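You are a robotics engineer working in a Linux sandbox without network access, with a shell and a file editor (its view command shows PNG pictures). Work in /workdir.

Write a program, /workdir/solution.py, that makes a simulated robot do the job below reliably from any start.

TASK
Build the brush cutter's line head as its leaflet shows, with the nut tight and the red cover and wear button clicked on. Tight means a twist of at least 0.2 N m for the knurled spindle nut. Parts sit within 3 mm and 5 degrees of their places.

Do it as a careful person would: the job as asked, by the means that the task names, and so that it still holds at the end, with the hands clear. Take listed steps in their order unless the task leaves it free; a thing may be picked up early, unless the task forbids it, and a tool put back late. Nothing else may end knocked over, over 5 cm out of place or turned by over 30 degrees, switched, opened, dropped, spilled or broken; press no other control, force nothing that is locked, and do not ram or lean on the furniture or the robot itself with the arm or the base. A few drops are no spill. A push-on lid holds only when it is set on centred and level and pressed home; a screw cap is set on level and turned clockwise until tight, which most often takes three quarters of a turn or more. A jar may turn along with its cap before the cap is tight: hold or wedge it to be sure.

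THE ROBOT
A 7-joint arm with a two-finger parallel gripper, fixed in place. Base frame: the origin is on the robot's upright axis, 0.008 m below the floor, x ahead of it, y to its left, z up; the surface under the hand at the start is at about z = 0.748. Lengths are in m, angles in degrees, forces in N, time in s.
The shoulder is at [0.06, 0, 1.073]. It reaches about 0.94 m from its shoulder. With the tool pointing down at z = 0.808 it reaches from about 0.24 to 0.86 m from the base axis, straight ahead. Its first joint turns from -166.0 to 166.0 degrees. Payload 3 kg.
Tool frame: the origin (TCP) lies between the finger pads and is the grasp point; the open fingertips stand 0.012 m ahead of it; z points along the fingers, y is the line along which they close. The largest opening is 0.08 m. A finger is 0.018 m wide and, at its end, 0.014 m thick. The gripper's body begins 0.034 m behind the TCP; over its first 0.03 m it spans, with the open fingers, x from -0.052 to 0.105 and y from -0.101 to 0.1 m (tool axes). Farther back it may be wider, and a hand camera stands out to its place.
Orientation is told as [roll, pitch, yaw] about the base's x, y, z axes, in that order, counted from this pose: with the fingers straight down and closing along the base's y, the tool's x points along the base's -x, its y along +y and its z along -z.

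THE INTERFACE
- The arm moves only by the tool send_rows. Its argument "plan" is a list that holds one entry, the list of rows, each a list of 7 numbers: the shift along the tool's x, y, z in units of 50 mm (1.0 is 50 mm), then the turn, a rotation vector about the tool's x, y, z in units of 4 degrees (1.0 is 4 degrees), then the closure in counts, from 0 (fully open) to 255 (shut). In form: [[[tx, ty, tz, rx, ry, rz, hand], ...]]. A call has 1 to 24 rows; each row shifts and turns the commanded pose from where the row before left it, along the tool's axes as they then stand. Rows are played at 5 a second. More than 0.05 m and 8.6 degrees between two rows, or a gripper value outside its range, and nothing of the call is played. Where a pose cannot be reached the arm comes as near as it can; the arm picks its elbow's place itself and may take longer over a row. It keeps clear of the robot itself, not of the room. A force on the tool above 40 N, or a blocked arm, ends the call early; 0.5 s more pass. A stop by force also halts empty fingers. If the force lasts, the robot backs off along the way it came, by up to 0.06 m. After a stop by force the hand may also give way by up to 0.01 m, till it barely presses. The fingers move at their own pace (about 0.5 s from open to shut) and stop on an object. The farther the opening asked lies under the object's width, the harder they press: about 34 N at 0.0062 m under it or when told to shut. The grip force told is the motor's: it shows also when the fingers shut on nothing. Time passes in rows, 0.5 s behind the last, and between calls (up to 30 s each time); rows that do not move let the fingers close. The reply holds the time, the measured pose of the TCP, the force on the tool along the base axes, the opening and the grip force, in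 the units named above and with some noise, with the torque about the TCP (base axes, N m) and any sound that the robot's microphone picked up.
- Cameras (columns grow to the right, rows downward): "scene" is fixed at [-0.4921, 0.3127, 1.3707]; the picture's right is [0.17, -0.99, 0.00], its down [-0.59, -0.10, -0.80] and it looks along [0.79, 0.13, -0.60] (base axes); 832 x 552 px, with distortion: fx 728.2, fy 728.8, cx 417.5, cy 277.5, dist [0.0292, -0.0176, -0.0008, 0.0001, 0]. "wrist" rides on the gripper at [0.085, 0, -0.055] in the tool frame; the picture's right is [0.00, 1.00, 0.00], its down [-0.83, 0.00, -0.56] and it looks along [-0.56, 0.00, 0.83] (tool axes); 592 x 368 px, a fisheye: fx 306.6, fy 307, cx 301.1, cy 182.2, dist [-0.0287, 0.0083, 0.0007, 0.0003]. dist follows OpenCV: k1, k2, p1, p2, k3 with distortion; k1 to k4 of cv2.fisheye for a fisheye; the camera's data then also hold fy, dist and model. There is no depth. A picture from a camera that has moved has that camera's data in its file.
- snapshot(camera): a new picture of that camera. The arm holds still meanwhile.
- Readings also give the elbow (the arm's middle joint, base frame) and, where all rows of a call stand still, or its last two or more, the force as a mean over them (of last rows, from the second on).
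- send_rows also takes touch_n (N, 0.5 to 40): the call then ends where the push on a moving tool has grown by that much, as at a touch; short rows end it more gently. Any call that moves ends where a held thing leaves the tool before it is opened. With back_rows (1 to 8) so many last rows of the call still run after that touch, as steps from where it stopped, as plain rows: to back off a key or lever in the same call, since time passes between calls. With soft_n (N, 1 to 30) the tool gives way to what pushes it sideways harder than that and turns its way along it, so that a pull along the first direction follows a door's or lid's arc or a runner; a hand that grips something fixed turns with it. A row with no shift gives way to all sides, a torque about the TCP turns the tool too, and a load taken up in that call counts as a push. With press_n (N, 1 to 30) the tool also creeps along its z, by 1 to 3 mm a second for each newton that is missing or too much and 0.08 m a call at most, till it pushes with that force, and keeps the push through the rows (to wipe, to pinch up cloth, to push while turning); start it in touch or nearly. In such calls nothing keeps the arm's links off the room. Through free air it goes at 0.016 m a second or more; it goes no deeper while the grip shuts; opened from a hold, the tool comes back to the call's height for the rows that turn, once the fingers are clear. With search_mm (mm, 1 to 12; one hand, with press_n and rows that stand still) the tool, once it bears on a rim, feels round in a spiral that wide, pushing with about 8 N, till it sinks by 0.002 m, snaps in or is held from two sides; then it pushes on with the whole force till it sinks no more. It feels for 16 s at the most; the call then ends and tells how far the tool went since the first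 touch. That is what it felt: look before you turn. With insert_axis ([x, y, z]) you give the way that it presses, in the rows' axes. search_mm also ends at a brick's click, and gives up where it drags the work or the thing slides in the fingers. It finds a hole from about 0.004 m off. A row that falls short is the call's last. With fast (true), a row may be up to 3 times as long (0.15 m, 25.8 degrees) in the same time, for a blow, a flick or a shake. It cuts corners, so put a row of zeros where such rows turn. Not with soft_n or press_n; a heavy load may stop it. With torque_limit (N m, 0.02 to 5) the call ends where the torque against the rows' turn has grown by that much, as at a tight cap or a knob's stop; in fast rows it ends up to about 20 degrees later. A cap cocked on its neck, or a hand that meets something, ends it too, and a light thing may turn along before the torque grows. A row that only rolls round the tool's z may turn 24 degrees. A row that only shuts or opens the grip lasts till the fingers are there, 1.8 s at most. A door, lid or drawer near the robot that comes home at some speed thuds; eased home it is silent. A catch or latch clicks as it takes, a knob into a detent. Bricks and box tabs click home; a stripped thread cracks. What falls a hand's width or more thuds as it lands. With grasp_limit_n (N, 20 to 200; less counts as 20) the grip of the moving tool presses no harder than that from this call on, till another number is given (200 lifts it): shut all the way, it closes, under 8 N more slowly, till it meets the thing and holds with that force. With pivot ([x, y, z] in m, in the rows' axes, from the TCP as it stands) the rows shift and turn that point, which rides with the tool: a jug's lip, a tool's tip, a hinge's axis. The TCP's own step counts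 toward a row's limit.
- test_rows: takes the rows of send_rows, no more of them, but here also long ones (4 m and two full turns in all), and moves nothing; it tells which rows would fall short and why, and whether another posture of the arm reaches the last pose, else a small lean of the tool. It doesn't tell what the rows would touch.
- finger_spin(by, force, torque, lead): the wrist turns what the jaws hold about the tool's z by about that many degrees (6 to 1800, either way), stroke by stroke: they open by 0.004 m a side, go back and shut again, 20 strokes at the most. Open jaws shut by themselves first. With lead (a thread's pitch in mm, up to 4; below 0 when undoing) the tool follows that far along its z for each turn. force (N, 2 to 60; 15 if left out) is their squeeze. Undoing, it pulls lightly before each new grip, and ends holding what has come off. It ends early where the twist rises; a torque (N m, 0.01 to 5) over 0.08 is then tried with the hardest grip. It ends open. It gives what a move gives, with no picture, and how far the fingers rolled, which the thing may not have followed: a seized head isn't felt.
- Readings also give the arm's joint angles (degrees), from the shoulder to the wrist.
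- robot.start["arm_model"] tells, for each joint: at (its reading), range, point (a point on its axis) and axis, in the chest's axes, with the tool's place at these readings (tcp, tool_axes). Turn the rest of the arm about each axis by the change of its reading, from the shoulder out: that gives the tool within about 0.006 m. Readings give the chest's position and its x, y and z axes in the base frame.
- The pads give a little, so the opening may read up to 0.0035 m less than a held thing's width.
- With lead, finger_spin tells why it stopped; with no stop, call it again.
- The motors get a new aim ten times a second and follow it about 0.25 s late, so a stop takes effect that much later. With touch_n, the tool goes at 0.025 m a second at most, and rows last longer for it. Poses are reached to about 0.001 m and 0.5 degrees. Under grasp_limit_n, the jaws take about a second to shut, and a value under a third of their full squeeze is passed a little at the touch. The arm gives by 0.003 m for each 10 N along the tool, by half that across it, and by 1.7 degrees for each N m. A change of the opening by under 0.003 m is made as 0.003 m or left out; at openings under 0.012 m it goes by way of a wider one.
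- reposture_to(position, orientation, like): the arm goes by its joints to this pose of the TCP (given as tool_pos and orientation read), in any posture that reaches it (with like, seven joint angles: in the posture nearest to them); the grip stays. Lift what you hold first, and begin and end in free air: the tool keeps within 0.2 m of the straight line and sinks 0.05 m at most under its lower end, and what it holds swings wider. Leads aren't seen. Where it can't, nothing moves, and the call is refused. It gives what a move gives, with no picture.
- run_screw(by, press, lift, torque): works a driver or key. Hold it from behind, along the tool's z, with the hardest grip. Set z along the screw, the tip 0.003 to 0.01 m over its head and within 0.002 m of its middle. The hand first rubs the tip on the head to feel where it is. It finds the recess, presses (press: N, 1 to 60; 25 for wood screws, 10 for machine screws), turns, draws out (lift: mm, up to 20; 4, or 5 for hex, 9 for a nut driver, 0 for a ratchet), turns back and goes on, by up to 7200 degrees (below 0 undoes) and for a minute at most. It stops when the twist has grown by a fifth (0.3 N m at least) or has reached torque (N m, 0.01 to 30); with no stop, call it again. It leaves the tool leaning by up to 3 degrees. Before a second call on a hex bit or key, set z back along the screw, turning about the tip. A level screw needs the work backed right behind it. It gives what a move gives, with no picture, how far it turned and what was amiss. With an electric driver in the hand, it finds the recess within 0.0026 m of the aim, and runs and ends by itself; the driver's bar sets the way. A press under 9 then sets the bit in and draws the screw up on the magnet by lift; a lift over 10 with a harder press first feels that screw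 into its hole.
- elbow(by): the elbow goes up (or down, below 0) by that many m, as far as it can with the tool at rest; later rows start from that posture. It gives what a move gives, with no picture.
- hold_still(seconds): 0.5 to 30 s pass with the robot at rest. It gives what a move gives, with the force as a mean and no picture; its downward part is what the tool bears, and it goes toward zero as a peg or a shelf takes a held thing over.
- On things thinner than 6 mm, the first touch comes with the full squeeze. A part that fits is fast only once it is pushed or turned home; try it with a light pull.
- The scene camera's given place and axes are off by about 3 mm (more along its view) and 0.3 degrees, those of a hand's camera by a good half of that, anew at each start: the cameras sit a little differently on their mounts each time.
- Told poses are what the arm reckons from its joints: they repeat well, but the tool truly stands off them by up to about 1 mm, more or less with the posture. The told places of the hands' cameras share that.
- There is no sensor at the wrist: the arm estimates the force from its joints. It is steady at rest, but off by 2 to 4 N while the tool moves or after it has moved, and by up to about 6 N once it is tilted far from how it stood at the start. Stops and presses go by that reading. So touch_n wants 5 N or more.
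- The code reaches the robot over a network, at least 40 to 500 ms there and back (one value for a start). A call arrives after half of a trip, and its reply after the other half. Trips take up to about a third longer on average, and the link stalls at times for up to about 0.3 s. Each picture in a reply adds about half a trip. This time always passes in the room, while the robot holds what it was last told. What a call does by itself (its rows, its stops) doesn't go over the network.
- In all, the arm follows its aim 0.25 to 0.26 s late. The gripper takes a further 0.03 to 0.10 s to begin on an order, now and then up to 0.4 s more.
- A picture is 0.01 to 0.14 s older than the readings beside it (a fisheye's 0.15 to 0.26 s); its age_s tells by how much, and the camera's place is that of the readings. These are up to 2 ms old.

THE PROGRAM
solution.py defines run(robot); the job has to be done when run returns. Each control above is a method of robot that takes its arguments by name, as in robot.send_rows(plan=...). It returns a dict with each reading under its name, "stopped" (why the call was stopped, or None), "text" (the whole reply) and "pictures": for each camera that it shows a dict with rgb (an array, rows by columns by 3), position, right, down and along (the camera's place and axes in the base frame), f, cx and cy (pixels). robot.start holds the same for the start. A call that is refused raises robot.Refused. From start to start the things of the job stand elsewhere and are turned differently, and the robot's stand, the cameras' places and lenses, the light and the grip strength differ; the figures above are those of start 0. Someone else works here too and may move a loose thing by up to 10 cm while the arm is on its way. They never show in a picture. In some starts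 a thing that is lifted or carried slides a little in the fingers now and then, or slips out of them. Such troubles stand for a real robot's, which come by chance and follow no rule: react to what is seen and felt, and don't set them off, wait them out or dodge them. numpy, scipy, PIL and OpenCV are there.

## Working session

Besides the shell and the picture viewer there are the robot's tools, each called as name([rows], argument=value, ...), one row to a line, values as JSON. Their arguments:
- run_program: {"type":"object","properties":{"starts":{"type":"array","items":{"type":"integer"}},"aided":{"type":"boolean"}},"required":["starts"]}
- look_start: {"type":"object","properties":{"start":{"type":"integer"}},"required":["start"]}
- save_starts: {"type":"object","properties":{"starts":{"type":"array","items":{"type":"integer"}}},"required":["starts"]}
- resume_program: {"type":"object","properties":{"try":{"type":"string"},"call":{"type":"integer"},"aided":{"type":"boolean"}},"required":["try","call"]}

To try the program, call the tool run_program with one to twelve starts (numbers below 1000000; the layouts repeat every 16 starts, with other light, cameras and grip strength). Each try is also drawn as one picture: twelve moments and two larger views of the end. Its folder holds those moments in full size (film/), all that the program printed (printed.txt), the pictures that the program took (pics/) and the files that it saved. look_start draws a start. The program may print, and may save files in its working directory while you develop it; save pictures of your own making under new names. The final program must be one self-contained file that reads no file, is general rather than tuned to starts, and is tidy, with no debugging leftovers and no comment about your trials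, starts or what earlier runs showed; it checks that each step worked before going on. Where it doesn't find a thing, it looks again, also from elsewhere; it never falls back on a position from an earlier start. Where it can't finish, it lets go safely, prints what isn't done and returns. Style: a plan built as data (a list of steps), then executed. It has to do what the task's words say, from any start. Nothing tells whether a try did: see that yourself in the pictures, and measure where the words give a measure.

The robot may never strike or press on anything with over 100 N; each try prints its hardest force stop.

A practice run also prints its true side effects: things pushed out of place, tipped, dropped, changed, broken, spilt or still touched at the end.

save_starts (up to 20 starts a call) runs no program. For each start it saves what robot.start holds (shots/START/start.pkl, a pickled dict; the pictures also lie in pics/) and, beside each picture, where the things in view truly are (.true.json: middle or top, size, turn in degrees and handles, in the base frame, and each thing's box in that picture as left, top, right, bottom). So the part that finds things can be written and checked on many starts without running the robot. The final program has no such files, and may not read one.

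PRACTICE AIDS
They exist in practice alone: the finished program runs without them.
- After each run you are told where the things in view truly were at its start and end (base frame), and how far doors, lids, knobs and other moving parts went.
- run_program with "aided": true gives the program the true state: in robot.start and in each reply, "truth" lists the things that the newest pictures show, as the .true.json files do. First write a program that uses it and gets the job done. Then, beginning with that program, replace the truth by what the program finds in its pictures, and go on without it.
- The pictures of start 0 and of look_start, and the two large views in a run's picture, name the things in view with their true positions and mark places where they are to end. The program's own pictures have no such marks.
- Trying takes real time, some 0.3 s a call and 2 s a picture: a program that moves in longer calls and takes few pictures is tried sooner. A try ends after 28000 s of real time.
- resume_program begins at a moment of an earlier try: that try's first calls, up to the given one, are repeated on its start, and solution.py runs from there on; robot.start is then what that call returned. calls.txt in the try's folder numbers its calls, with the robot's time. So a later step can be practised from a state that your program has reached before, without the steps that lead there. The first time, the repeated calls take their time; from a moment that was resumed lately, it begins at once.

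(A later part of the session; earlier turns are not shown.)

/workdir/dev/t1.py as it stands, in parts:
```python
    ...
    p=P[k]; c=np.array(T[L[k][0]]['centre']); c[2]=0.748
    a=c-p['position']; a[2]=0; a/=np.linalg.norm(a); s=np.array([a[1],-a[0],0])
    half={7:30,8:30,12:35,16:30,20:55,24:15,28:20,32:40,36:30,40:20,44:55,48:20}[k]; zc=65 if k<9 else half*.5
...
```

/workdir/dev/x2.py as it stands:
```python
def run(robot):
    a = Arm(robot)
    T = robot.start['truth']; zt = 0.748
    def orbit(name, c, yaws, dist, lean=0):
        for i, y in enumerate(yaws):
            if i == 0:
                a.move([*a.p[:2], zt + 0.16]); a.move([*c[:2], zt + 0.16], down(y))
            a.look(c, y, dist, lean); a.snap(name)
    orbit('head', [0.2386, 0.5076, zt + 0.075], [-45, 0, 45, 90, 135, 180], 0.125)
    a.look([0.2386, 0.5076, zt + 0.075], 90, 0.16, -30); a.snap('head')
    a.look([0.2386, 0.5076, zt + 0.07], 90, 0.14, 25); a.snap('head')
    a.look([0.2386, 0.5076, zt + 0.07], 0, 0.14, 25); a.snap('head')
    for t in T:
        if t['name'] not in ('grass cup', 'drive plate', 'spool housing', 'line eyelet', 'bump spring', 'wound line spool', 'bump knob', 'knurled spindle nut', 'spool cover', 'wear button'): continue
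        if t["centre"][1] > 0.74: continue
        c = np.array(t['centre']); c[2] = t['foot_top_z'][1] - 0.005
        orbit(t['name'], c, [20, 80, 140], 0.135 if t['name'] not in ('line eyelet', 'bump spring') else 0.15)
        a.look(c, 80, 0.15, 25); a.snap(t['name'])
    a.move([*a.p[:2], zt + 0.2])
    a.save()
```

View /workdir/pics/a.png

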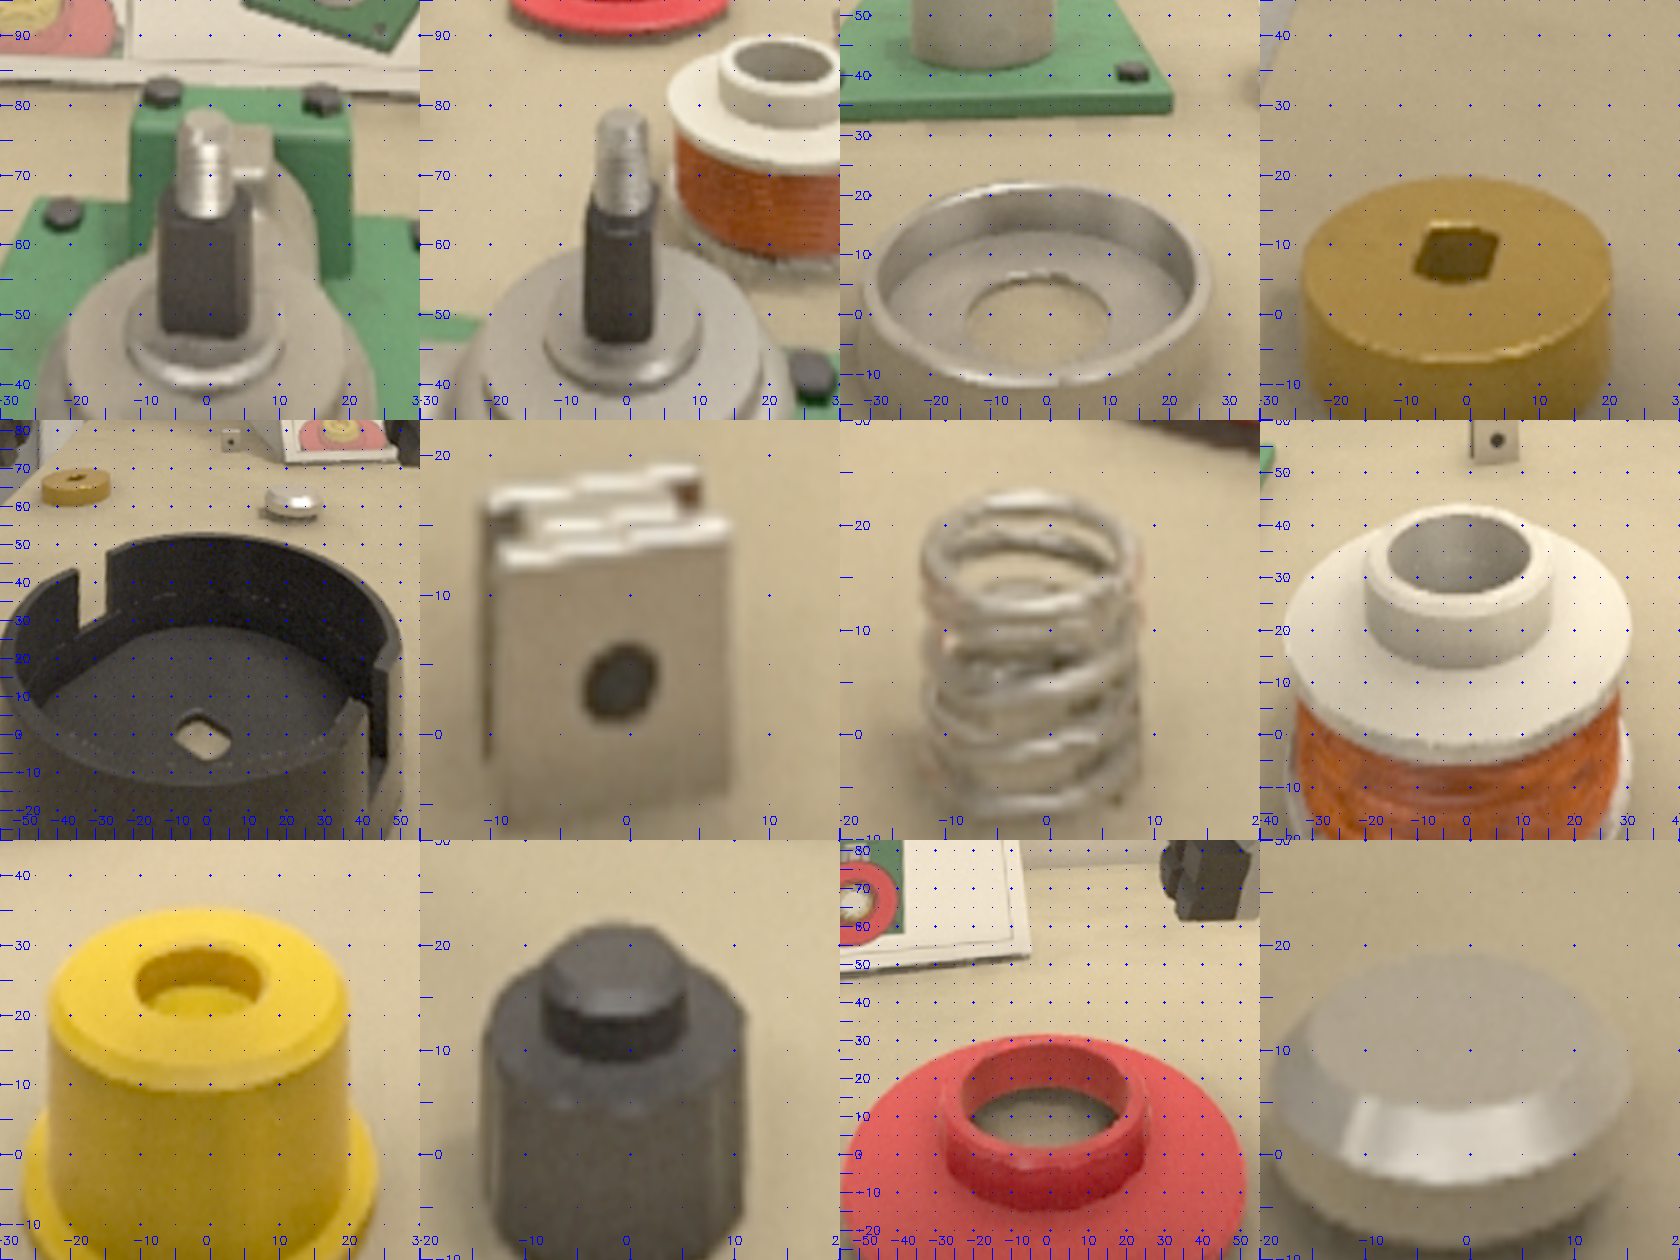

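```bash
mkdir -p /workdir/src; cd /workdir; cat > src/00_head.py <<'EOF'
"""Builds the brush cutter's line head on its gear head, in the leaflet's order.

Lengths are in mm and angles in degrees; the robot's metres are converted at the interface.
"""
from dataclasses import dataclass

import cv2
import numpy as np
from scipy import ndimage
from scipy.optimize import linear_sum_assignment
from scipy.spatial.transform import Rotation

UP = np.array([0.0, 0.0, 1.0])


class Trouble(Exception):
    """A step did not go as it should."""


def turn(vector):
    """Rotation matrix of a rotation vector given in degrees."""
    return cv2.Rodrigues(np.radians(np.asarray(vector, float)))[0]


def turn_of(matrix):
    """Rotation vector, in degrees, of a rotation matrix."""
    return Rotation.from_matrix(matrix).as_rotvec(degrees=True)


def wrap(angle, period=360.0):
    return (angle + period / 2) % period - period / 2


def heading(vector):
    return float(np.degrees(np.arctan2(vector[1], vector[0])))


def length(vector):
    return float(np.linalg.norm(vector))


class Pose:
    """A rigid placement: rotation R and position p."""

    def __init__(self, p=(0, 0, 0), R=None):
        self.p = np.array(p, float)
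        self.R = np.eye(3) if R is None else np.array(R, float)

    @staticmethod
    def upright(p, yaw=0.0):
        return Pose(p, turn(UP * yaw))

    def __matmul__(self, other):
        return Pose(self.apply(other.p), self.R @ other.R)

    def apply(self, points):
        return np.asarray(points, float) @ self.R.T + self.p

    def local(self, points):
        return (np.asarray(points, float) - self.p) @ self.R

    def inverse(self):
        return Pose(-self.p @ self.R, self.R.T)

    def shifted(self, shift):
        return Pose(self.p + shift, self.R)

    def nudged(self, step):
        """Shifted by step[:3] and turned about its own origin by step[3:], both in the outer axes."""
        return Pose(self.p + step[:3], turn(step[3:]) @ self.R)

    @property
    def yaw(self):
        return heading(self.R[:, 0])

    @property
    def tilt(self):
        return float(np.degrees(np.arccos(np.clip(self.R[2, 2], -1, 1))))


EOF
cat > src/10_shapes.py <<'EOF'
# ---------------------------------------------------------------- shapes

@dataclass
class Prism:
    """An upright disc from z0 to z1, trimmed to |x| <= hx and |y| <= hy. It is added or cut away."""
    z0: float
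    z1: float
    r: float = 999.0
    hx: float = 999.0
    hy: float = 999.0
    x: float = 0.0
    y: float = 0.0
    taper: float = 0.0
    cut: bool = False
    edges: str = "top foot side"

    def radius(self, z):
        return self.r - self.taper * (z - self.z0) / (self.z1 - self.z0)

    def holds(self, q):
        x, y, z = q[..., 0] - self.x, q[..., 1] - self.y, q[..., 2]
        return ((z >= self.z0) & (z <= self.z1) & (np.abs(x) <= self.hx) & (np.abs(y) <= self.hy)
                & (x * x + y * y <= self.radius(z) ** 2))

    def outline(self, z, spacing):
        """Points and tangents of the cross section at height z."""
        r = self.radius(z)
        a = np.linspace(0, 2 * np.pi, 4 * int(max(4, np.pi * r / 2 / spacing)), endpoint=False)
        points, tangents = [np.c_[r * np.cos(a), r * np.sin(a)]], [np.c_[-np.sin(a), np.cos(a)]]
        for across, along, axis in ((self.hx, self.hy, np.array([0.0, 1.0])), (self.hy, self.hx, np.array([1.0, 0.0]))):
            if across < r:
                reach = min(along, np.sqrt(r * r - across * across)) - 0.6
                run = np.linspace(-reach, reach, int(2 * reach / spacing) + 2)
                for side in (-across, across):
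                    points.append(run[:, None] * axis + side * axis[::-1])
                    tangents.append(np.tile(axis, (len(run), 1)))
        points, tangents = np.vstack(points), np.vstack(tangents)
        keep = (np.abs(points) <= (self.hx, self.hy)).all(axis=1)
        count = keep.sum()
        return np.c_[points[keep] + (self.x, self.y), np.full(count, z)], np.c_[tangents[keep], np.zeros(count)]

    def uprights(self, eye, spacing):
        """Points on the upright edges seen from eye: a box's corners or a cylinder's flanks."""
        if self.r > np.hypot(self.hx, self.hy):
            feet = np.array([(sx * self.hx, sy * self.hy) for sx in (-1, 1) for sy in (-1, 1)])
        else:
            sight = eye[:2] - (self.x, self.y)
            if self.taper or length(sight) < 1.1 * self.r:
                return np.zeros((0, 3))
            a = np.arctan2(sight[1], sight[0]) + np.arccos(self.r / length(sight)) * np.array([-1, 1])
            feet = self.r * np.c_[np.cos(a), np.sin(a)]
            feet = feet[(np.abs(feet) <= (self.hx, self.hy)).all(axis=1)]
        heights = np.arange(self.z0 + 1, self.z1 - 0.9, spacing)
        return np.array([(x + self.x, y + self.y, z) for x, y in feet for z in heights]).reshape(-1, 3)


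class Shape:
    """A solid made of prisms, with the edges that a camera can see on it."""

    def __init__(self, prisms, spacing=2.0, keyed=False):
        self.prisms, self.spacing, self.keyed = prisms, spacing, keyed
        rims = [p.outline(z, spacing) for p in prisms for z, word in ((p.z0, "foot"), (p.z1, "top")) if word in p.edges]
        points, tangents = (np.vstack(column) for column in zip(*rims))
        keep = self.on_crease(points, tangents)
        self.points, self.tangents = points[keep], tangents[keep]
        self.height = max(p.z1 for p in prisms)
        self.radius = float(np.hypot(points[:, 0], points[:, 1]).max())

    def holds(self, q):
        inside = np.zeros(q.shape[:-1], bool)
        for prism in self.prisms:
            inside = inside & ~prism.holds(q) if prism.cut else inside | prism.holds(q)
        return inside

    def filled_around(self, points, tangents):
        """How many of twelve probes round each edge point lie in the solid."""
        first = np.cross(tangents, (0.0, 0.001, 1.0))
        first /= np.linalg.norm(first, axis=1, keepdims=True)
        a = np.radians(np.arange(15, 360, 30))[:, None, None]
        return self.holds(points + 0.3 * (np.cos(a) * first + np.sin(a) * np.cross(tangents, first))).sum(axis=0)

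    def on_crease(self, points, tangents):
        return ~np.isin(self.filled_around(points, tangents), (0, 6, 12))

    def hides(self, points, eye):
        """Whether the solid stands between each point and the eye."""
        rays = eye - points
        rays /= np.linalg.norm(rays, axis=1, keepdims=True)
        steps = np.r_[0.7, 1.3, np.arange(2.0, 90.0, 1.5)][:, None, None]
        return self.holds((points + steps * rays).astype(np.float32)).any(axis=0)

    def edges_from(self, eye):
        """Points and tangents of the edges in sight of eye, all in the shape's own frame."""
        sides = np.vstack([np.zeros((0, 3))] + [p.uprights(eye, self.spacing) for p in self.prisms if "side" in p.edges])
        along = np.tile(UP, (len(sides), 1))
        real = ~np.isin(self.filled_around(sides, along), (0, 12))
        points, tangents = np.vstack([self.points, sides[real]]), np.vstack([self.tangents, along[real]])
        seen = ~self.hides(points, eye)
        return points[seen], tangents[seen]


def hole(z0, z1, edges="top foot", **size):
    return Prism(z0, z1, cut=True, edges=edges, **size)


EOF
cat > src/15_dims.py <<'EOF'
GEAR_HEAD = Shape(
    [Prism(0, 6, hx=55, hy=70, y=28, edges="top"),
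     Prism(6, 42, hx=25, hy=10, y=82, edges="top"),
     Prism(6, 46, hx=19, hy=36, y=36, edges=""),
     Prism(6, 44, r=25, edges="side"),
     Prism(44, 48, r=21, edges="top"),
     Prism(48, 51, r=11.2, edges="top"),
     Prism(51, 68, r=7, hy=5),
     Prism(68, 79, r=4, edges="top side")]
    + [Prism(6, 9.5, r=4.2, x=x, y=y, edges="top") for x in (-45, 45) for y in (-32, 88)],
    keyed=True)
CUP = Shape([Prism(0, 12, r=29), hole(1.5, 12, r=26, edges="top"), hole(0, 1.5, r=12, edges="top")])
PLATE = Shape([Prism(0, 12, r=22), hole(0, 12, r=7.7, hy=5.7, edges="top")], spacing=1.2, keyed=True)
HOUSING = Shape(
    [Prism(0, 36, r=49, hx=46), hole(3, 36, r=46, hx=43), hole(0, 3, r=7.7, hy=5.7)]
    + [hole(18, 36, hx=1.6, hy=6, x=x, edges="top foot side") for x in (-44.5, 44.5)],
    keyed=True)
NUT = Shape([Prism(0, 16, r=13), Prism(16, 22, r=7.5)], spacing=1.2)
EYELET = Shape(
    [Prism(0, 18, hx=2.5, hy=5.5, edges="top")] + [Prism(0, 19, hx=1.2, hy=8.5, x=x) for x in (-3.6, 3.6)],
    spacing=1.0, keyed=True)
SPRING = Shape([Prism(0, 21, r=11), hole(0, 21, r=8.8, edges="top")], spacing=1.2)
SPOOL = Shape([Prism(0, 2, r=32), Prism(2, 26, r=30), Prism(26, 28, r=32), Prism(28, 38, r=18),
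               hole(0, 38, r=14, edges="top")])
KNOB = Shape([Prism(0, 2, r=25), Prism(2, 26, r=22), Prism(26, 28, r=22, taper=2, edges="top"),
              hole(22, 28, r=9.5)])
COVER = Shape([Prism(0, 6, r=42, edges=""), Prism(6, 9, r=50), Prism(9, 20, r=27), hole(0, 20, r=23, edges="top")])
BUTTON = Shape([Prism(0, 5, r=8.5, edges=""), Prism(5, 12, r=17), Prism(12, 15, r=17, taper=3, edges="top")],
               spacing=1.2)


EOF
cat > src/20_vision.py <<'EOF'
# ---------------------------------------------------------------- seeing

def sample(image, uv):
    """Bilinear values of an image at pixel positions of any array shape."""
    grid = uv.reshape(-1, uv.shape[-2], 2).astype(np.float32)
    values = cv2.remap(image, grid, None, cv2.INTER_LINEAR, borderMode=cv2.BORDER_REPLICATE)
    return values.reshape(uv.shape[:-1] + image.shape[2:])


class View:
    """One picture with its camera. `screens` are (shape, pose) pairs that may hide what is sought."""

    def __init__(self, picture, mount=None, screens=()):
        self.picture, self.screens = picture, list(screens)
        self.rgb = np.ascontiguousarray(picture["rgb"], np.uint8)
        axes = np.array([picture["right"], picture["down"], picture["along"]], float).T
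        self.told = Pose(1000 * np.array(picture["position"]), Rotation.from_matrix(axes).as_matrix())
        self.remount(np.zeros(6) if mount is None else mount)
        r, g, b = cv2.split(np.log(cv2.GaussianBlur(self.rgb.astype(np.float32), (0, 0), 0.7) + 25))
        self.tone = cv2.merge([(r + g + b) / 3, 1.2 * (r - b), 1.2 * (g - (r + b) / 2)])
        self.fields = {}

    def remount(self, mount):
        self.pose = self.told @ Pose().nudged(mount)

    def project(self, points, pose=None):
        q = (pose or self.pose).local(points)
        lens, k = self.picture, self.picture["dist"]
        x, y, z = q[..., 0], q[..., 1], q[..., 2]
        if lens["model"] == "fisheye":
            r = np.hypot(x, y) + 1e-9
            angle = np.arctan2(r, z)
            scale = angle * np.polyval([k[3], k[2], k[1], k[0], 1], angle * angle) / r
            u, v = x * scale, y * scale
        else:
            x, y = np.clip(x / np.maximum(z, 1), -1, 1), np.clip(y / np.maximum(z, 1), -1, 1)
            r2 = x * x + y * y
            scale = np.polyval([k[4], k[1], k[0], 1], r2)
            u = x * scale + 2 * k[2] * x * y + k[3] * (r2 + 2 * x * x)
            v = y * scale + 2 * k[3] * x * y + k[2] * (r2 + 2 * y * y)
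        return np.stack([lens["cx"] + lens["f"] * u, lens["cy"] + lens["fy"] * v], axis=-1)

    def shows(self, uv, margin=4):
        rows, columns = self.rgb.shape[:2]
        u, v = uv[..., 0], uv[..., 1]
        inside = (u > margin) & (v > margin) & (u < columns - 1 - margin) & (v < rows - 1 - margin)
        if self.picture["model"] == "fisheye":
            inside &= np.hypot(u - self.picture["cx"], v - self.picture["cy"]) < 0.51 * columns
        return inside

    def field(self, blur):
        """Edge direction at each pixel as a doubled-angle vector whose length is near 1 on a clear edge."""
        if blur not in self.fields:
            tone = cv2.GaussianBlur(self.tone, (0, 0), blur)
            gx, gy = (cv2.Sobel(tone, cv2.CV_32F, dx, 1 - dx, scale=0.125) for dx in (1, 0))
            xx, yy, xy = (gx * gx).sum(axis=2), (gy * gy).sum(axis=2), (gx * gy).sum(axis=2)
            energy = xx + yy
            level = 0.5 * energy + cv2.GaussianBlur(energy, (0, 0), 2.5 + blur) + 6 * np.median(energy) + 1e-4
            self.fields[blur] = cv2.merge([(xx - yy) / level, 2 * xy / level])
        return self.fields[blur]

    def edges(self, shape, pose):
        """The edges in sight: points in the shape's frame, their pixels and their normals in the picture."""
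        points, tangents = shape.edges_from(pose.local(self.pose.p))
        world = pose.apply(points)
        uv = self.project(world)
        along = self.project(pose.apply(points + 0.1 * tangents)) - uv
        size = np.linalg.norm(along, axis=1)
        keep = self.shows(uv) & (size > 0.03 * self.picture["f"] / length(pose.p - self.pose.p))
        for screen, place in self.screens:
            if keep.any():
                keep[keep] = ~screen.hides(place.local(world[keep]), place.local(self.pose.p))
        along = along[keep] / size[keep, None]
        return points[keep], uv[keep], np.c_[-along[:, 1], along[:, 0]]

    def agreement(self, uv, normals, blur):
        """How well the picture's edges run as the normals say, per point, from -1 to 1."""
        doubled = np.c_[normals[:, 0] ** 2 - normals[:, 1] ** 2, 2 * normals[:, 0] * normals[:, 1]]
        return (sample(self.field(blur), uv) * doubled.astype(np.float32)).sum(axis=-1)

    def nearest_edges(self, uv, normals, reach):
        """Distance in pixels, along each normal, to the likeliest edge, and a weight for it."""
        steps = np.arange(-reach - 1.0, reach + 1.01, 0.5)
        line = uv[:, None] + steps[None, :, None] * normals[:, None]
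        aside = normals[:, None, ::-1] * (1, -1)
        profile = sum(sample(self.tone, line + k * aside) for k in (-1, 0, 1)) / 3
        slope = np.linalg.norm(profile[:, 2:] - profile[:, :-2], axis=2)
        left, mid, right = slope[:, :-2], slope[:, 1:-1], slope[:, 2:]
        steps = steps[2:-2]
        merit = np.sqrt(mid) * ((mid >= left) & (mid > right)) * np.exp(-(steps / reach) ** 2)
        at = (np.arange(len(uv)), merit.argmax(axis=1))
        between = 0.25 * (right[at] - left[at]) / np.maximum(2 * mid[at] - left[at] - right[at], 1e-6)
        weight = (merit[at] > 0) * mid[at] ** 2 / (mid[at] ** 2 + 0.04 ** 2)
        return steps[at[1]] + np.clip(between, -0.25, 0.25), weight


def match(shape, pose, views, blur=0.6):
    """Mean agreement of the shape's edges with the pictures: about 0 for chance, over 0.4 for a good fit."""
    found = [view.agreement(uv, normals, blur) for view in views
             for _, uv, normals in [view.edges(shape, pose)] if len(uv)]
    return float(np.concatenate(found).mean()) if found else 0.0


def sweep(shape, poses, views, shifts, blur):
    """The best of all given poses under all given shifts, with its mean agreement."""
    best = (-1.0, poses[0])
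    for pose in poses:
        total, count = np.zeros(len(shifts)), 0
        for view in views:
            points, uv, normals = view.edges(shape, pose)
            if len(uv):
                thin = slice(None, None, 1 + len(uv) // 200)
                world = pose.apply(points[thin])
                rates = np.stack([view.project(world + axis) - uv[thin] for axis in np.eye(3)])
                total += view.agreement(uv[thin] + np.tensordot(shifts, rates, 1), normals[thin], blur).sum(axis=1)
                count += len(world)
        if count and total.max() / count > best[0]:
            best = (total.max() / count, pose.shifted(shifts[total.argmax()]))
    return best


def grid(reach, step, first=(1, 0, 0), second=(0, 1, 0)):
    """Shifts that fill a disc in the plane of two directions."""
    run = np.arange(-int(reach / step), int(reach / step) + 1) * step
    a, b = (v.ravel() for v in np.meshgrid(run, run))
    keep = np.hypot(a, b) <= reach + 1e-6
    return np.outer(a[keep], first) + np.outer(b[keep], second)


def edge_equations(shape, pose, view, reach):
    """Weighted linear equations for a nudge of the pose (first six columns) and of the camera (last six)."""
    points, uv, normals = view.edges(shape, pose)
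    if not len(uv):
        return np.zeros((0, 12)), np.zeros(0), np.zeros(0)
    offsets, weights = view.nearest_edges(uv, normals, reach)
    moved = [view.project(pose.nudged(step).apply(points)) for step in 0.01 * np.eye(6)]
    moved += [view.project(pose.apply(points), view.pose @ Pose().nudged(step)) for step in 0.01 * np.eye(6)]
    return ((np.array(moved) - uv) * normals).sum(axis=2).T / 0.01, offsets, weights


def robust_solve(rates, offsets, weights, reach, spread, drift):
    """Least squares that discounts outliers; each unknown, with its drift so far, is held to its spread."""
    answer, prior = np.zeros(rates.shape[1]), 1 / np.asarray(spread, float) ** 2
    for scale in (reach, reach / 2, reach / 3, reach / 3):
        trust = weights / (1 + ((offsets - rates @ answer) / scale) ** 2) ** 2
        answer = np.linalg.solve((rates.T * trust) @ rates + np.diag(prior), (rates.T * trust) @ offsets - prior * drift)
    return answer


def refine(shape, pose, views, spread, axes=np.eye(3), reaches=(4, 3, 2, 2)):
    """Fits the pose to the pictures. `spread` tells how free it is along and about the given axes."""
    basis, drift = np.kron(np.eye(2), axes), np.zeros(6)
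    for reach in reaches:
        rates, offsets, weights = (np.concatenate(c) for c in zip(*(edge_equations(shape, pose, v, reach) for v in views)))
        step = robust_solve(rates[:, :6] @ basis, offsets, weights, reach, spread, drift)
        pose, drift = pose.nudged(basis @ step), drift + step
    return pose


EOF
cat > build.sh <<'EOF'
cd /workdir; cat src/*.py > dev/lib.py
EOF
sh build.sh
cat > dev/util.py <<'EOF'
import sys,pickle,json,glob,time; sys.path.insert(0,'/workdir/dev')
from lib import *
np.set_printoptions(precision=2,suppress=True,linewidth=170)
SH={'grass cup':CUP,'drive plate':PLATE,'spool housing':HOUSING,'line eyelet':EYELET,'bump spring':SPRING,'wound line spool':SPOOL,'bump knob':KNOB,'knurled spindle nut':NUT,'spool cover':COVER,'wear button':BUTTON,'head':GEAR_HEAD}
def overlay(view,shape,pose,size=360,pad=1.25,text='',dots=True):
    pts,uv,n=view.edges(shape,pose)
    al=view.project(pose.apply(shape.points))
    c=(al.max(0)+al.min(0))/2; h=(al.max(0)-al.min(0)).max()/2*pad; s=size/2/h
    M=np.array([[-s,0,size/2+s*c[0]],[0,-s,size/2+s*c[1]]])
    if view.picture['model']!='fisheye': M=np.array([[s,0,size/2-s*c[0]],[0,s,size/2-s*c[1]]])
    im=cv2.warpAffine(view.rgb[...,::-1].copy(),M,(size,size),flags=cv2.INTER_CUBIC)
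    im=(255*(im/255)**.7).astype('uint8')
    if dots:
      for q in uv@M[:,:2].T+M[:,2]: cv2.circle(im,(int(q[0]*16),int(q[1]*16)),12,(255,255,0),-1,cv2.LINE_AA,4)
    cv2.putText(im,text,(3,14),0,.45,(0,0,255),1,cv2.LINE_AA)
    return im
def montage(T,n,path='/workdir/pics/a.png'):
    T=list(T)+[np.zeros_like(T[0])]*(-len(T)%n)
    cv2.imwrite(path,np.vstack([np.hstack(T[i:i+n]) for i in range(0,len(T),n)]))
def joint(items,mount,reaches=(8,6,4,3,2,2,2),ms=(2,2,2,.2,.2,.2)):
    # items: [shape,pose,views]
    for reach in reaches:
        A=[];b=[];w=[];n=len(items)
        for i,(s,p,V) in enumerate(items):
            for v in V:
                v.remount(mount); r,o,ww=edge_equations(s,p,v,reach)
                a=np.zeros((len(o),6*n+6)); a[:,6*i:6*i+6]=r[:,:6]; a[:,-6:]=r[:,6:]; A.append(a);b.append(o);w.append(ww)
        x=robust_solve(np.vstack(A),np.concatenate(b),np.concatenate(w),reach,[10,10,10,1e-3,1e-3,5]*n+list(ms),np.r_[np.zeros(6*n),mount])
        mount=mount+x[-6:]
        for i,it in enumerate(items): it[1]=it[1].nudged(x[6*i:6*i+6])
    for s,p,V in items:
        for v in V: v.remount(mount)
    return mount
def dims(s,obs,reach=2.5):
    # obs: list of (pose, view); per-edge outward and height offsets
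    for pi,pr in enumerate(s.prisms):
        for z,word in ((pr.z0,'foot'),(pr.z1,'top'),(None,'side')):
            if word not in pr.edges: continue
            A=[];b=[];w=[]
            for p,v in obs:
                pts,uv,n=v.edges(s,p)
                if not len(pts): continue
                q=pts-[pr.x,pr.y,0]; r=np.hypot(q[:,0],q[:,1])
                zz=(abs(q[:,2]-z)<1e-6) if z is not None else (q[:,2]>pr.z0+.1)&(q[:,2]<pr.z1-.1)
                ins=(abs(q[:,0])<pr.hx+1e-6)&(abs(q[:,1])<pr.hy+1e-6)&(r<pr.r+1e-6)
                onr=abs(r-pr.radius(q[:,2]))<1e-6; onx=abs(abs(q[:,0])-pr.hx)<1e-6; ony=abs(abs(q[:,1])-pr.hy)<1e-6
                k=zz&ins&(onr|onx|ony)
                if not k.any(): continue
                D=[q*[1,1,0]/(r[:,None]+1e-9)*onr[:,None],np.sign(q)*[1,0,0]*onx[:,None],np.sign(q)*[0,1,0]*ony[:,None],np.tile(UP,(len(q),1))]
                a=np.array([((v.project(p.apply(pts+.01*d))-uv)*n).sum(1)/.01 for d in D]).T
                o,ww=v.nearest_edges(uv,n,reach); A.append(a[k]);b.append(o[k]);w.append(ww[k])
            if not A: continue
            A,b,w=np.vstack(A),np.concatenate(b),np.concatenate(w)
            x=robust_solve(A,b,w,reach,[2]*4,np.zeros(4)); e=b-A@x
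            print('   prism %d %-4s z=%s r=%.1f hx=%.1f hy=%.1f: dr,dx,dy,dz'%(pi,word,z,pr.radius(z or pr.z0),pr.hx%999,pr.hy%999),x,'n',len(b),'w %.2f mad %.2f'%(w.mean(),np.median(abs(e[w>.2])) if (w>.2).any() else -1))
EOF
cat > dev/t2.py <<'EOF'
from util import *
L=pickle.load(open('runs/003_start0/log.pkl','rb'))
T={t['name']:t for t in reversed(json.load(open('shots/0/pics/000_scene.true.json'))['things'])}
V={}
for t,r in L: V.setdefault(t,[]).append(View(r['pictures']['wrist']))
it=[[GEAR_HEAD,Pose.upright([239.7,510.1,745.5],-6.5),V['head']]]
t0=time.time()
m=joint(it,np.zeros(6)); print(m,it[0][1].p,it[0][1].yaw,time.time()-t0)
names=['head']
for n in T:
    it.append([SH[n],Pose.upright([*np.array(T[n]['centre'][:2])*1000,it[0][1].p[2]],T[n]['yaw']),V[n]]); names.append(n)
m=joint(it,m,(4,3,3,2,2)); print(m)
for n,(s,p,vs) in zip(names,it):
    print(n,p.p,round(p.yaw,1),T.get(n,{}).get('centre'),T.get(n,{}).get('yaw'),np.array([match(s,p,[v]) for v in vs]))
    p.p[2]=it[0][1].p[2]
    dims(s,[(p,v) for v in vs])
for v in V['head']:
    q=refine(GEAR_HEAD,it[0][1],[v],[5,5,5,1e-3,1e-3,2]); print(q.p-it[0][1].p,round(q.yaw,2))
montage([overlay(v,GEAR_HEAD,it[0][1],560,.9) for v in [V['head'][i] for i in (0,2,3,5,6,8)]],3)
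montage([overlay(vs[i],s,p,330) for s,p,vs in it[1:] for i in (2,3)],5,'pics/b.png')
EOF
python3 dev/t2.py
```

```text
[-1.66  1.82  1.19 -0.05  0.17  0.01] [240.4  510.98 748.52] -6.555586048024032 0.30646753311157227
[-1.61  2.27 -2.2  -0.06  0.18 -0.13]
head [240.42 511.01 749.72] -6.4 None None [0.58 0.54 0.62 0.69 0.59 0.56 0.74 0.65 0.44]
   prism 0 top  z=6 r=999.0 hx=55.0 hy=70.0: dr,dx,dy,dz [ 0.    0.9  -0.58 -1.03] n 1855 w 0.88 mad 0.38
   prism 1 top  z=42 r=999.0 hx=25.0 hy=10.0: dr,dx,dy,dz [ 0.   -0.4  -0.37 -0.68] n 471 w 0.71 mad 0.78
   prism 3 side z=None r=25.0 hx=0.0 hy=0.0: dr,dx,dy,dz [-0.09  0.    0.   -0.  ] n 228 w 0.87 mad 0.58
   prism 4 top  z=48 r=21.0 hx=0.0 hy=0.0: dr,dx,dy,dz [-0.12  0.    0.   -0.32] n 532 w 0.79 mad 0.86
   prism 5 top  z=51 r=11.2 hx=0.0 hy=0.0: dr,dx,dy,dz [-0.11  0.    0.   -0.07] n 230 w 0.70 mad 0.63
   prism 6 foot z=51 r=7.0 hx=0.0 hy=5.0: dr,dx,dy,dz [-0.12  0.    0.69  0.33] n 89 w 0.90 mad 0.42
   prism 6 top  z=68 r=7.0 hx=0.0 hy=5.0: dr,dx,dy,dz [-0.07  0.   -0.33 -0.47] n 156 w 0.81 mad 1.08
   prism 6 side z=None r=7.0 hx=0.0 hy=5.0: dr,dx,dy,dz [-0.34  0.    0.   -0.  ] n 56 w 0.95 mad 0.79
   prism 7 top  z=79 r=4.0 hx=0.0 hy=0.0: dr,dx,dy,dz [-0.43  0.    0.   -0.36] n 144 w 0.65 mad 0.84
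   prism 7 side z=None r=4.0 hx=0.0 hy=0.0: dr,dx,dy,dz [ 0.23  0.    0.   -0.  ] n 80 w 0.82 mad 1.08
   prism 8 top  z=9.5 r=4.2 hx=0.0 hy=0.0: dr,dx,dy,dz [0.43 0.   0.   0.13] n 144 w 0.90 mad 0.73
   prism 9 top  z=9.5 r=4.2 hx=0.0 hy=0.0: dr,dx,dy,dz [ 0.51  0.    0.   -0.84] n 120 w 0.91 mad 0.36
   prism 10 top  z=9.5 r=4.2 hx=0.0 hy=0.0: dr,dx,dy,dz [0.26 0.   0.   0.41] n 140 w 0.91 mad 0.63
   prism 11 top  z=9.5 r=4.2 hx=0.0 hy=0.0: dr,dx,dy,dz [ 0.58  0.    0.   -0.48] n 112 w 0.94 mad 0.36
wear button [ 96.68 593.28 750.23] -58.9 [0.098, 0.597, 0.756] -59.0 [0.   0.   0.57 0.45]
   prism 1 foot z=5 r=17.0 hx=0.0 hy=0.0: dr,dx,dy,dz [0.18 0.   0.   0.99] n 67 w 0.72 mad 0.53
   prism 1 top  z=12 r=17.0 hx=0.0 hy=0.0: dr,dx,dy,dz [-0.41  0.    0.    0.17] n 86 w 0.81 mad 0.23
   prism 1 side z=None r=17.0 hx=0.0 hy=0.0: dr,dx,dy,dz [-0.7  0.   0.   0. ] n 15 w 0.46 mad 0.58
   prism 2 top  z=15 r=14.0 hx=0.0 hy=0.0: dr,dx,dy,dz [-0.47  0.    0.    0.5 ] n 91 w 0.54 mad 0.36
spool cover [499.45 516.62 747.14] -30.7 [0.499, 0.515, 0.758] -31.0 [0.8  0.79 0.8  0.71]
   prism 1 foot z=6 r=50.0 hx=0.0 hy=0.0: dr,dx,dy,dz [-0.16  0.    0.   -2.61] n 268 w 0.93 mad 0.19
   prism 1 top  z=9 r=50.0 hx=0.0 hy=0.0: dr,dx,dy,dz [-0.88  0.    0.   -2.31] n 624 w 0.68 mad 0.39
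   prism 1 side z=None r=50.0 hx=0.0 hy=0.0: dr,dx,dy,dz [0.02 0.   0.   0.  ] n 8 w 0.99 mad 0.39
   prism 2 foot z=9 r=27.0 hx=0.0 hy=0.0: dr,dx,dy,dz [-0.43  0.    0.   -1.83] n 156 w 0.93 mad 0.20
   prism 2 top  z=20 r=27.0 hx=0.0 hy=0.0: dr,dx,dy,dz [-0.11  0.    0.   -0.99] n 336 w 0.85 mad 0.60
   prism 2 side z=None r=27.0 hx=0.0 hy=0.0: dr,dx,dy,dz [-0.13  0.    0.   -0.  ] n 40 w 0.71 mad 0.65
   prism 3 top  z=20 r=23.0 hx=0.0 hy=0.0: dr,dx,dy,dz [0.75 0.   0.   0.17] n 288 w 0.86 mad 0.86
knurled spindle nut [145.46 406.74 748.19] -152.8 [0.146, 0.406, 0.759] -153.0 [0.63 0.67 0.62 0.51]
   prism 0 foot z=0 r=13.0 hx=0.0 hy=0.0: dr,dx,dy,dz [-0.4   0.    0.   -1.86] n 126 w 0.95 mad 0.35
   prism 0 top  z=16 r=13.0 hx=0.0 hy=0.0: dr,dx,dy,dz [-0.36  0.    0.   -1.64] n 257 w 0.43 mad 0.49
   prism 0 side z=None r=13.0 hx=0.0 hy=0.0: dr,dx,dy,dz [-0.33  0.    0.    0.  ] n 96 w 0.91 mad 0.55
   prism 1 foot z=16 r=7.5 hx=0.0 hy=0.0: dr,dx,dy,dz [-0.18  0.    0.   -1.47] n 69 w 0.79 mad 0.51
   prism 1 top  z=22 r=7.5 hx=0.0 hy=0.0: dr,dx,dy,dz [-0.27  0.    0.   -0.68] n 144 w 0.57 mad 1.03
   prism 1 side z=None r=7.5 hx=0.0 hy=0.0: dr,dx,dy,dz [-0.09  0.    0.   -0.  ] n 32 w 0.56 mad 0.41
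bump knob [529.57 341.3  747.56] 105.3 [0.53, 0.341, 0.762] 105.0 [0.72 0.71 0.7  0.69]
   prism 0 foot z=0 r=25.0 hx=0.0 hy=0.0: dr,dx,dy,dz [-0.03  0.    0.   -0.92] n 124 w 0.99 mad 0.32
   prism 0 top  z=2 r=25.0 hx=0.0 hy=0.0: dr,dx,dy,dz [-0.17  0.    0.   -0.07] n 175 w 0.97 mad 0.62
   prism 0 side z=None r=25.0 hx=0.0 hy=0.0: dr,dx,dy,dz [-0.18  0.    0.   -0.  ] n 8 w 0.98 mad 0.27
   prism 1 foot z=2 r=22.0 hx=0.0 hy=0.0: dr,dx,dy,dz [-0.34  0.    0.    0.05] n 114 w 0.82 mad 0.30
   prism 1 top  z=26 r=22.0 hx=0.0 hy=0.0: dr,dx,dy,dz [-0.62  0.    0.   -1.36] n 247 w 0.59 mad 0.44
   prism 1 side z=None r=22.0 hx=0.0 hy=0.0: dr,dx,dy,dz [-0.26  0.    0.   -0.  ] n 96 w 0.93 mad 0.48
   prism 2 top  z=28 r=20.0 hx=0.0 hy=0.0: dr,dx,dy,dz [-0.23  0.    0.   -1.22] n 240 w 0.65 mad 0.49
   prism 3 foot z=22 r=9.5 hx=0.0 hy=0.0: dr,dx,dy,dz [ 0.11  0.    0.   -0.27] n 50 w 0.48 mad 1.07
   prism 3 top  z=28 r=9.5 hx=0.0 hy=0.0: dr,dx,dy,dz [ 0.07  0.    0.   -0.34] n 112 w 0.83 mad 0.85
wound line spool [353.98 467.84 748.33] -177.2 [0.355, 0.468, 0.767] -177.0 [0.67 0.75 0.7  0.62]
   prism 0 foot z=0 r=32.0 hx=0.0 hy=0.0: dr,dx,dy,dz [0.35 0.   0.   0.88] n 150 w 0.89 mad 0.30
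   prism 0 top  z=2 r=32.0 hx=0.0 hy=0.0: dr,dx,dy,dz [ 0.39  0.    0.   -0.69] n 183 w 0.88 mad 0.38
   prism 0 side z=None r=32.0 hx=0.0 hy=0.0: dr,dx,dy,dz [ 0.24  0.    0.   -0.  ] n 8 w 0.86 mad 0.48
   prism 1 foot z=2 r=30.0 hx=0.0 hy=0.0: dr,dx,dy,dz [-0.33  0.    0.    0.67] n 143 w 0.98 mad 0.24
   prism 1 side z=None r=30.0 hx=0.0 hy=0.0: dr,dx,dy,dz [-0.14  0.    0.   -0.  ] n 22 w 0.92 mad 0.51
   prism 2 foot z=26 r=32.0 hx=0.0 hy=0.0: dr,dx,dy,dz [0.47 0.   0.   1.15] n 151 w 0.90 mad 0.72
   prism 2 top  z=28 r=32.0 hx=0.0 hy=0.0: dr,dx,dy,dz [ 0.17  0.    0.   -1.28] n 381 w 0.78 mad 0.26
   prism 2 side z=None r=32.0 hx=0.0 hy=0.0: dr,dx,dy,dz [0.21 0.   0.   0.  ] n 8 w 0.95 mad 0.37
   prism 3 foot z=28 r=18.0 hx=0.0 hy=0.0: dr,dx,dy,dz [ 0.05  0.    0.   -1.  ] n 98 w 0.60 mad 0.26
   prism 3 top  z=38 r=18.0 hx=0.0 hy=0.0: dr,dx,dy,dz [-0.24  0.    0.   -0.87] n 224 w 0.49 mad 1.08
   prism 3 side z=None r=18.0 hx=0.0 hy=0.0: dr,dx,dy,dz [-0.  0.  0. -0.] n 40 w 0.61 mad 0.25
   prism 4 top  z=38 r=14.0 hx=0.0 hy=0.0: dr,dx,dy,dz [-0.28  0.    0.   -1.12] n 160 w 0.88 mad 0.41
bump spring [432.28 426.12 748.01] -50.9 [0.432, 0.425, 0.759] -51.0 [0.4  0.43 0.44 0.32]
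   prism 0 foot z=0 r=11.0 hx=0.0 hy=0.0: dr,dx,dy,dz [-0.73  0.    0.   -0.41] n 105 w 0.80 mad 0.74
   prism 0 top  z=21 r=11.0 hx=0.0 hy=0.0: dr,dx,dy,dz [-0.32  0.    0.   -0.46] n 224 w 0.51 mad 1.22
   prism 0 side z=None r=11.0 hx=0.0 hy=0.0: dr,dx,dy,dz [-0.32  0.    0.    0.  ] n 128 w 0.75 mad 0.57
   prism 1 top  z=21 r=8.8 hx=0.0 hy=0.0: dr,dx,dy,dz [ 0.03  0.    0.   -0.87] n 176 w 0.76 mad 0.59
line eyelet [387.43 590.51 747.55] 95.8 [0.388, 0.59, 0.758] 94.0 [0.4  0.38 0.35 0.58]
   prism 0 top  z=18 r=999.0 hx=2.5 hy=5.5: dr,dx,dy,dz [ 0.   -0.15 -0.11  0.27] n 80 w 0.85 mad 0.48
   prism 1 foot z=0 r=999.0 hx=1.2 hy=8.5: dr,dx,dy,dz [0.   0.25 0.51 0.52] n 80 w 0.42 mad 0.37
   prism 1 top  z=19 r=999.0 hx=1.2 hy=8.5: dr,dx,dy,dz [ 0.    0.11  0.12 -0.15] n 160 w 0.75 mad 0.58
   prism 1 side z=None r=999.0 hx=1.2 hy=8.5: dr,dx,dy,dz [ 0.   -0.25 -0.05  0.  ] n 216 w 0.70 mad 0.49
   prism 2 foot z=0 r=999.0 hx=1.2 hy=8.5: dr,dx,dy,dz [ 0.    0.21 -0.12 -0.97] n 20 w 0.67 mad 0.40
   prism 2 top  z=19 r=999.0 hx=1.2 hy=8.5: dr,dx,dy,dz [ 0.   -0.45 -0.38 -0.82] n 160 w 0.63 mad 0.55
   prism 2 side z=None r=999.0 hx=1.2 hy=8.5: dr,dx,dy,dz [ 0.    0.14 -0.29  0.  ] n 167 w 0.77 mad 0.41
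spool housing [ 19.23 450.48 747.85] 132.1 [0.02, 0.451, 0.766] 132.0 [0.77 0.84 0.84 0.77]
   prism 0 foot z=0 r=49.0 hx=46.0 hy=0.0: dr,dx,dy,dz [ 0.34  0.14  0.   -0.78] n 196 w 0.83 mad 0.23
   prism 0 top  z=36 r=49.0 hx=46.0 hy=0.0: dr,dx,dy,dz [ 0.16  0.17  0.   -1.93] n 568 w 0.80 mad 0.16
   prism 0 side z=None r=49.0 hx=46.0 hy=0.0: dr,dx,dy,dz [-0.03  0.    0.    0.  ] n 90 w 0.80 mad 0.54
   prism 1 foot z=3 r=46.0 hx=43.0 hy=0.0: dr,dx,dy,dz [-0.19 -0.1   0.   -0.98] n 345 w 0.77 mad 0.23
   prism 1 top  z=36 r=46.0 hx=43.0 hy=0.0: dr,dx,dy,dz [ 0.04 -0.05  0.    0.02] n 520 w 0.90 mad 1.30
   prism 2 foot z=0 r=7.7 hx=0.0 hy=5.7: dr,dx,dy,dz [-0.24  0.   -0.25 -0.86] n 49 w 0.97 mad 0.16
   prism 2 top  z=3 r=7.7 hx=0.0 hy=5.7: dr,dx,dy,dz [-0.11  0.   -0.06 -1.43] n 104 w 0.91 mad 0.45
   prism 3 foot z=18 r=999.0 hx=1.6 hy=6.0: dr,dx,dy,dz [ 0.    0.04 -0.39 -0.33] n 56 w 0.79 mad 1.56
   prism 3 top  z=36 r=999.0 hx=1.6 hy=6.0: dr,dx,dy,dz [ 0.    0.    0.39 -1.32] n 24 w 0.69 mad 0.48
   prism 3 side z=None r=999.0 hx=1.6 hy=6.0: dr,dx,dy,dz [ 0.   -0.01  0.14 -0.  ] n 109 w 0.93 mad 0.40
   prism 4 foot z=18 r=999.0 hx=1.6 hy=6.0: dr,dx,dy,dz [ 0.    0.21 -0.08 -0.04] n 60 w 0.66 mad 0.90
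   prism 4 top  z=36 r=999.0 hx=1.6 hy=6.0: dr,dx,dy,dz [ 0.    0.   -0.   -0.77] n 24 w 0.49 mad 0.88
   prism 4 side z=None r=999.0 hx=1.6 hy=6.0: dr,dx,dy,dz [ 0.   -0.14  0.48  0.  ] n 108 w 0.88 mad 0.34
drive plate [-30.45 655.83 747.95] 66.3 [-0.03, 0.656, 0.754] 68.0 [0.98 0.93 0.96 0.93]
   prism 0 foot z=0 r=22.0 hx=0.0 hy=0.0: dr,dx,dy,dz [-0.28  0.    0.   -1.47] n 188 w 0.96 mad 0.29
   prism 0 top  z=12 r=22.0 hx=0.0 hy=0.0: dr,dx,dy,dz [-0.23  0.    0.   -1.24] n 448 w 0.78 mad 0.52
   prism 0 side z=None r=22.0 hx=0.0 hy=0.0: dr,dx,dy,dz [ 0.  0.  0. -0.] n 72 w 0.96 mad 0.37
   prism 1 top  z=12 r=7.7 hx=0.0 hy=5.7: dr,dx,dy,dz [-0.01  0.   -0.22 -0.69] n 160 w 0.89 mad 0.58
grass cup [237.04 379.46 747.91] 16.9 [0.238, 0.379, 0.754] 17.0 [0.65 0.74 0.68 0.56]
   prism 0 foot z=0 r=29.0 hx=0.0 hy=0.0: dr,dx,dy,dz [ 0.13  0.    0.   -0.66] n 138 w 0.49 mad 0.32
   prism 0 top  z=12 r=29.0 hx=0.0 hy=0.0: dr,dx,dy,dz [-0.15  0.    0.   -1.44] n 352 w 0.68 mad 0.39
   prism 0 side z=None r=29.0 hx=0.0 hy=0.0: dr,dx,dy,dz [-0.08  0.    0.   -0.  ] n 48 w 0.78 mad 0.56
   prism 1 top  z=12 r=26.0 hx=0.0 hy=0.0: dr,dx,dy,dz [ 0.27  0.    0.   -0.88] n 320 w 0.72 mad 0.58
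   prism 2 top  z=1.5 r=12.0 hx=0.0 hy=0.0: dr,dx,dy,dz [ 0.09  0.    0.   -0.75] n 144 w 0.85 mad 0.24
[-0.14 -0.23  0.13] -6.37
[ 1.16  0.41 -1.75] -6.57
[ 1.06  0.25 -1.19] -6.33
[-0.04 -0.81  1.6 ] -6.48
[0.42 0.26 0.77] -6.83
[0.61 0.26 0.89] -6.42
[ 0.11 -0.31  2.7 ] -6.29
[ 0.2  -0.35  0.42] -6.49
[-0.83  0.93 -0.51] -5.96
```

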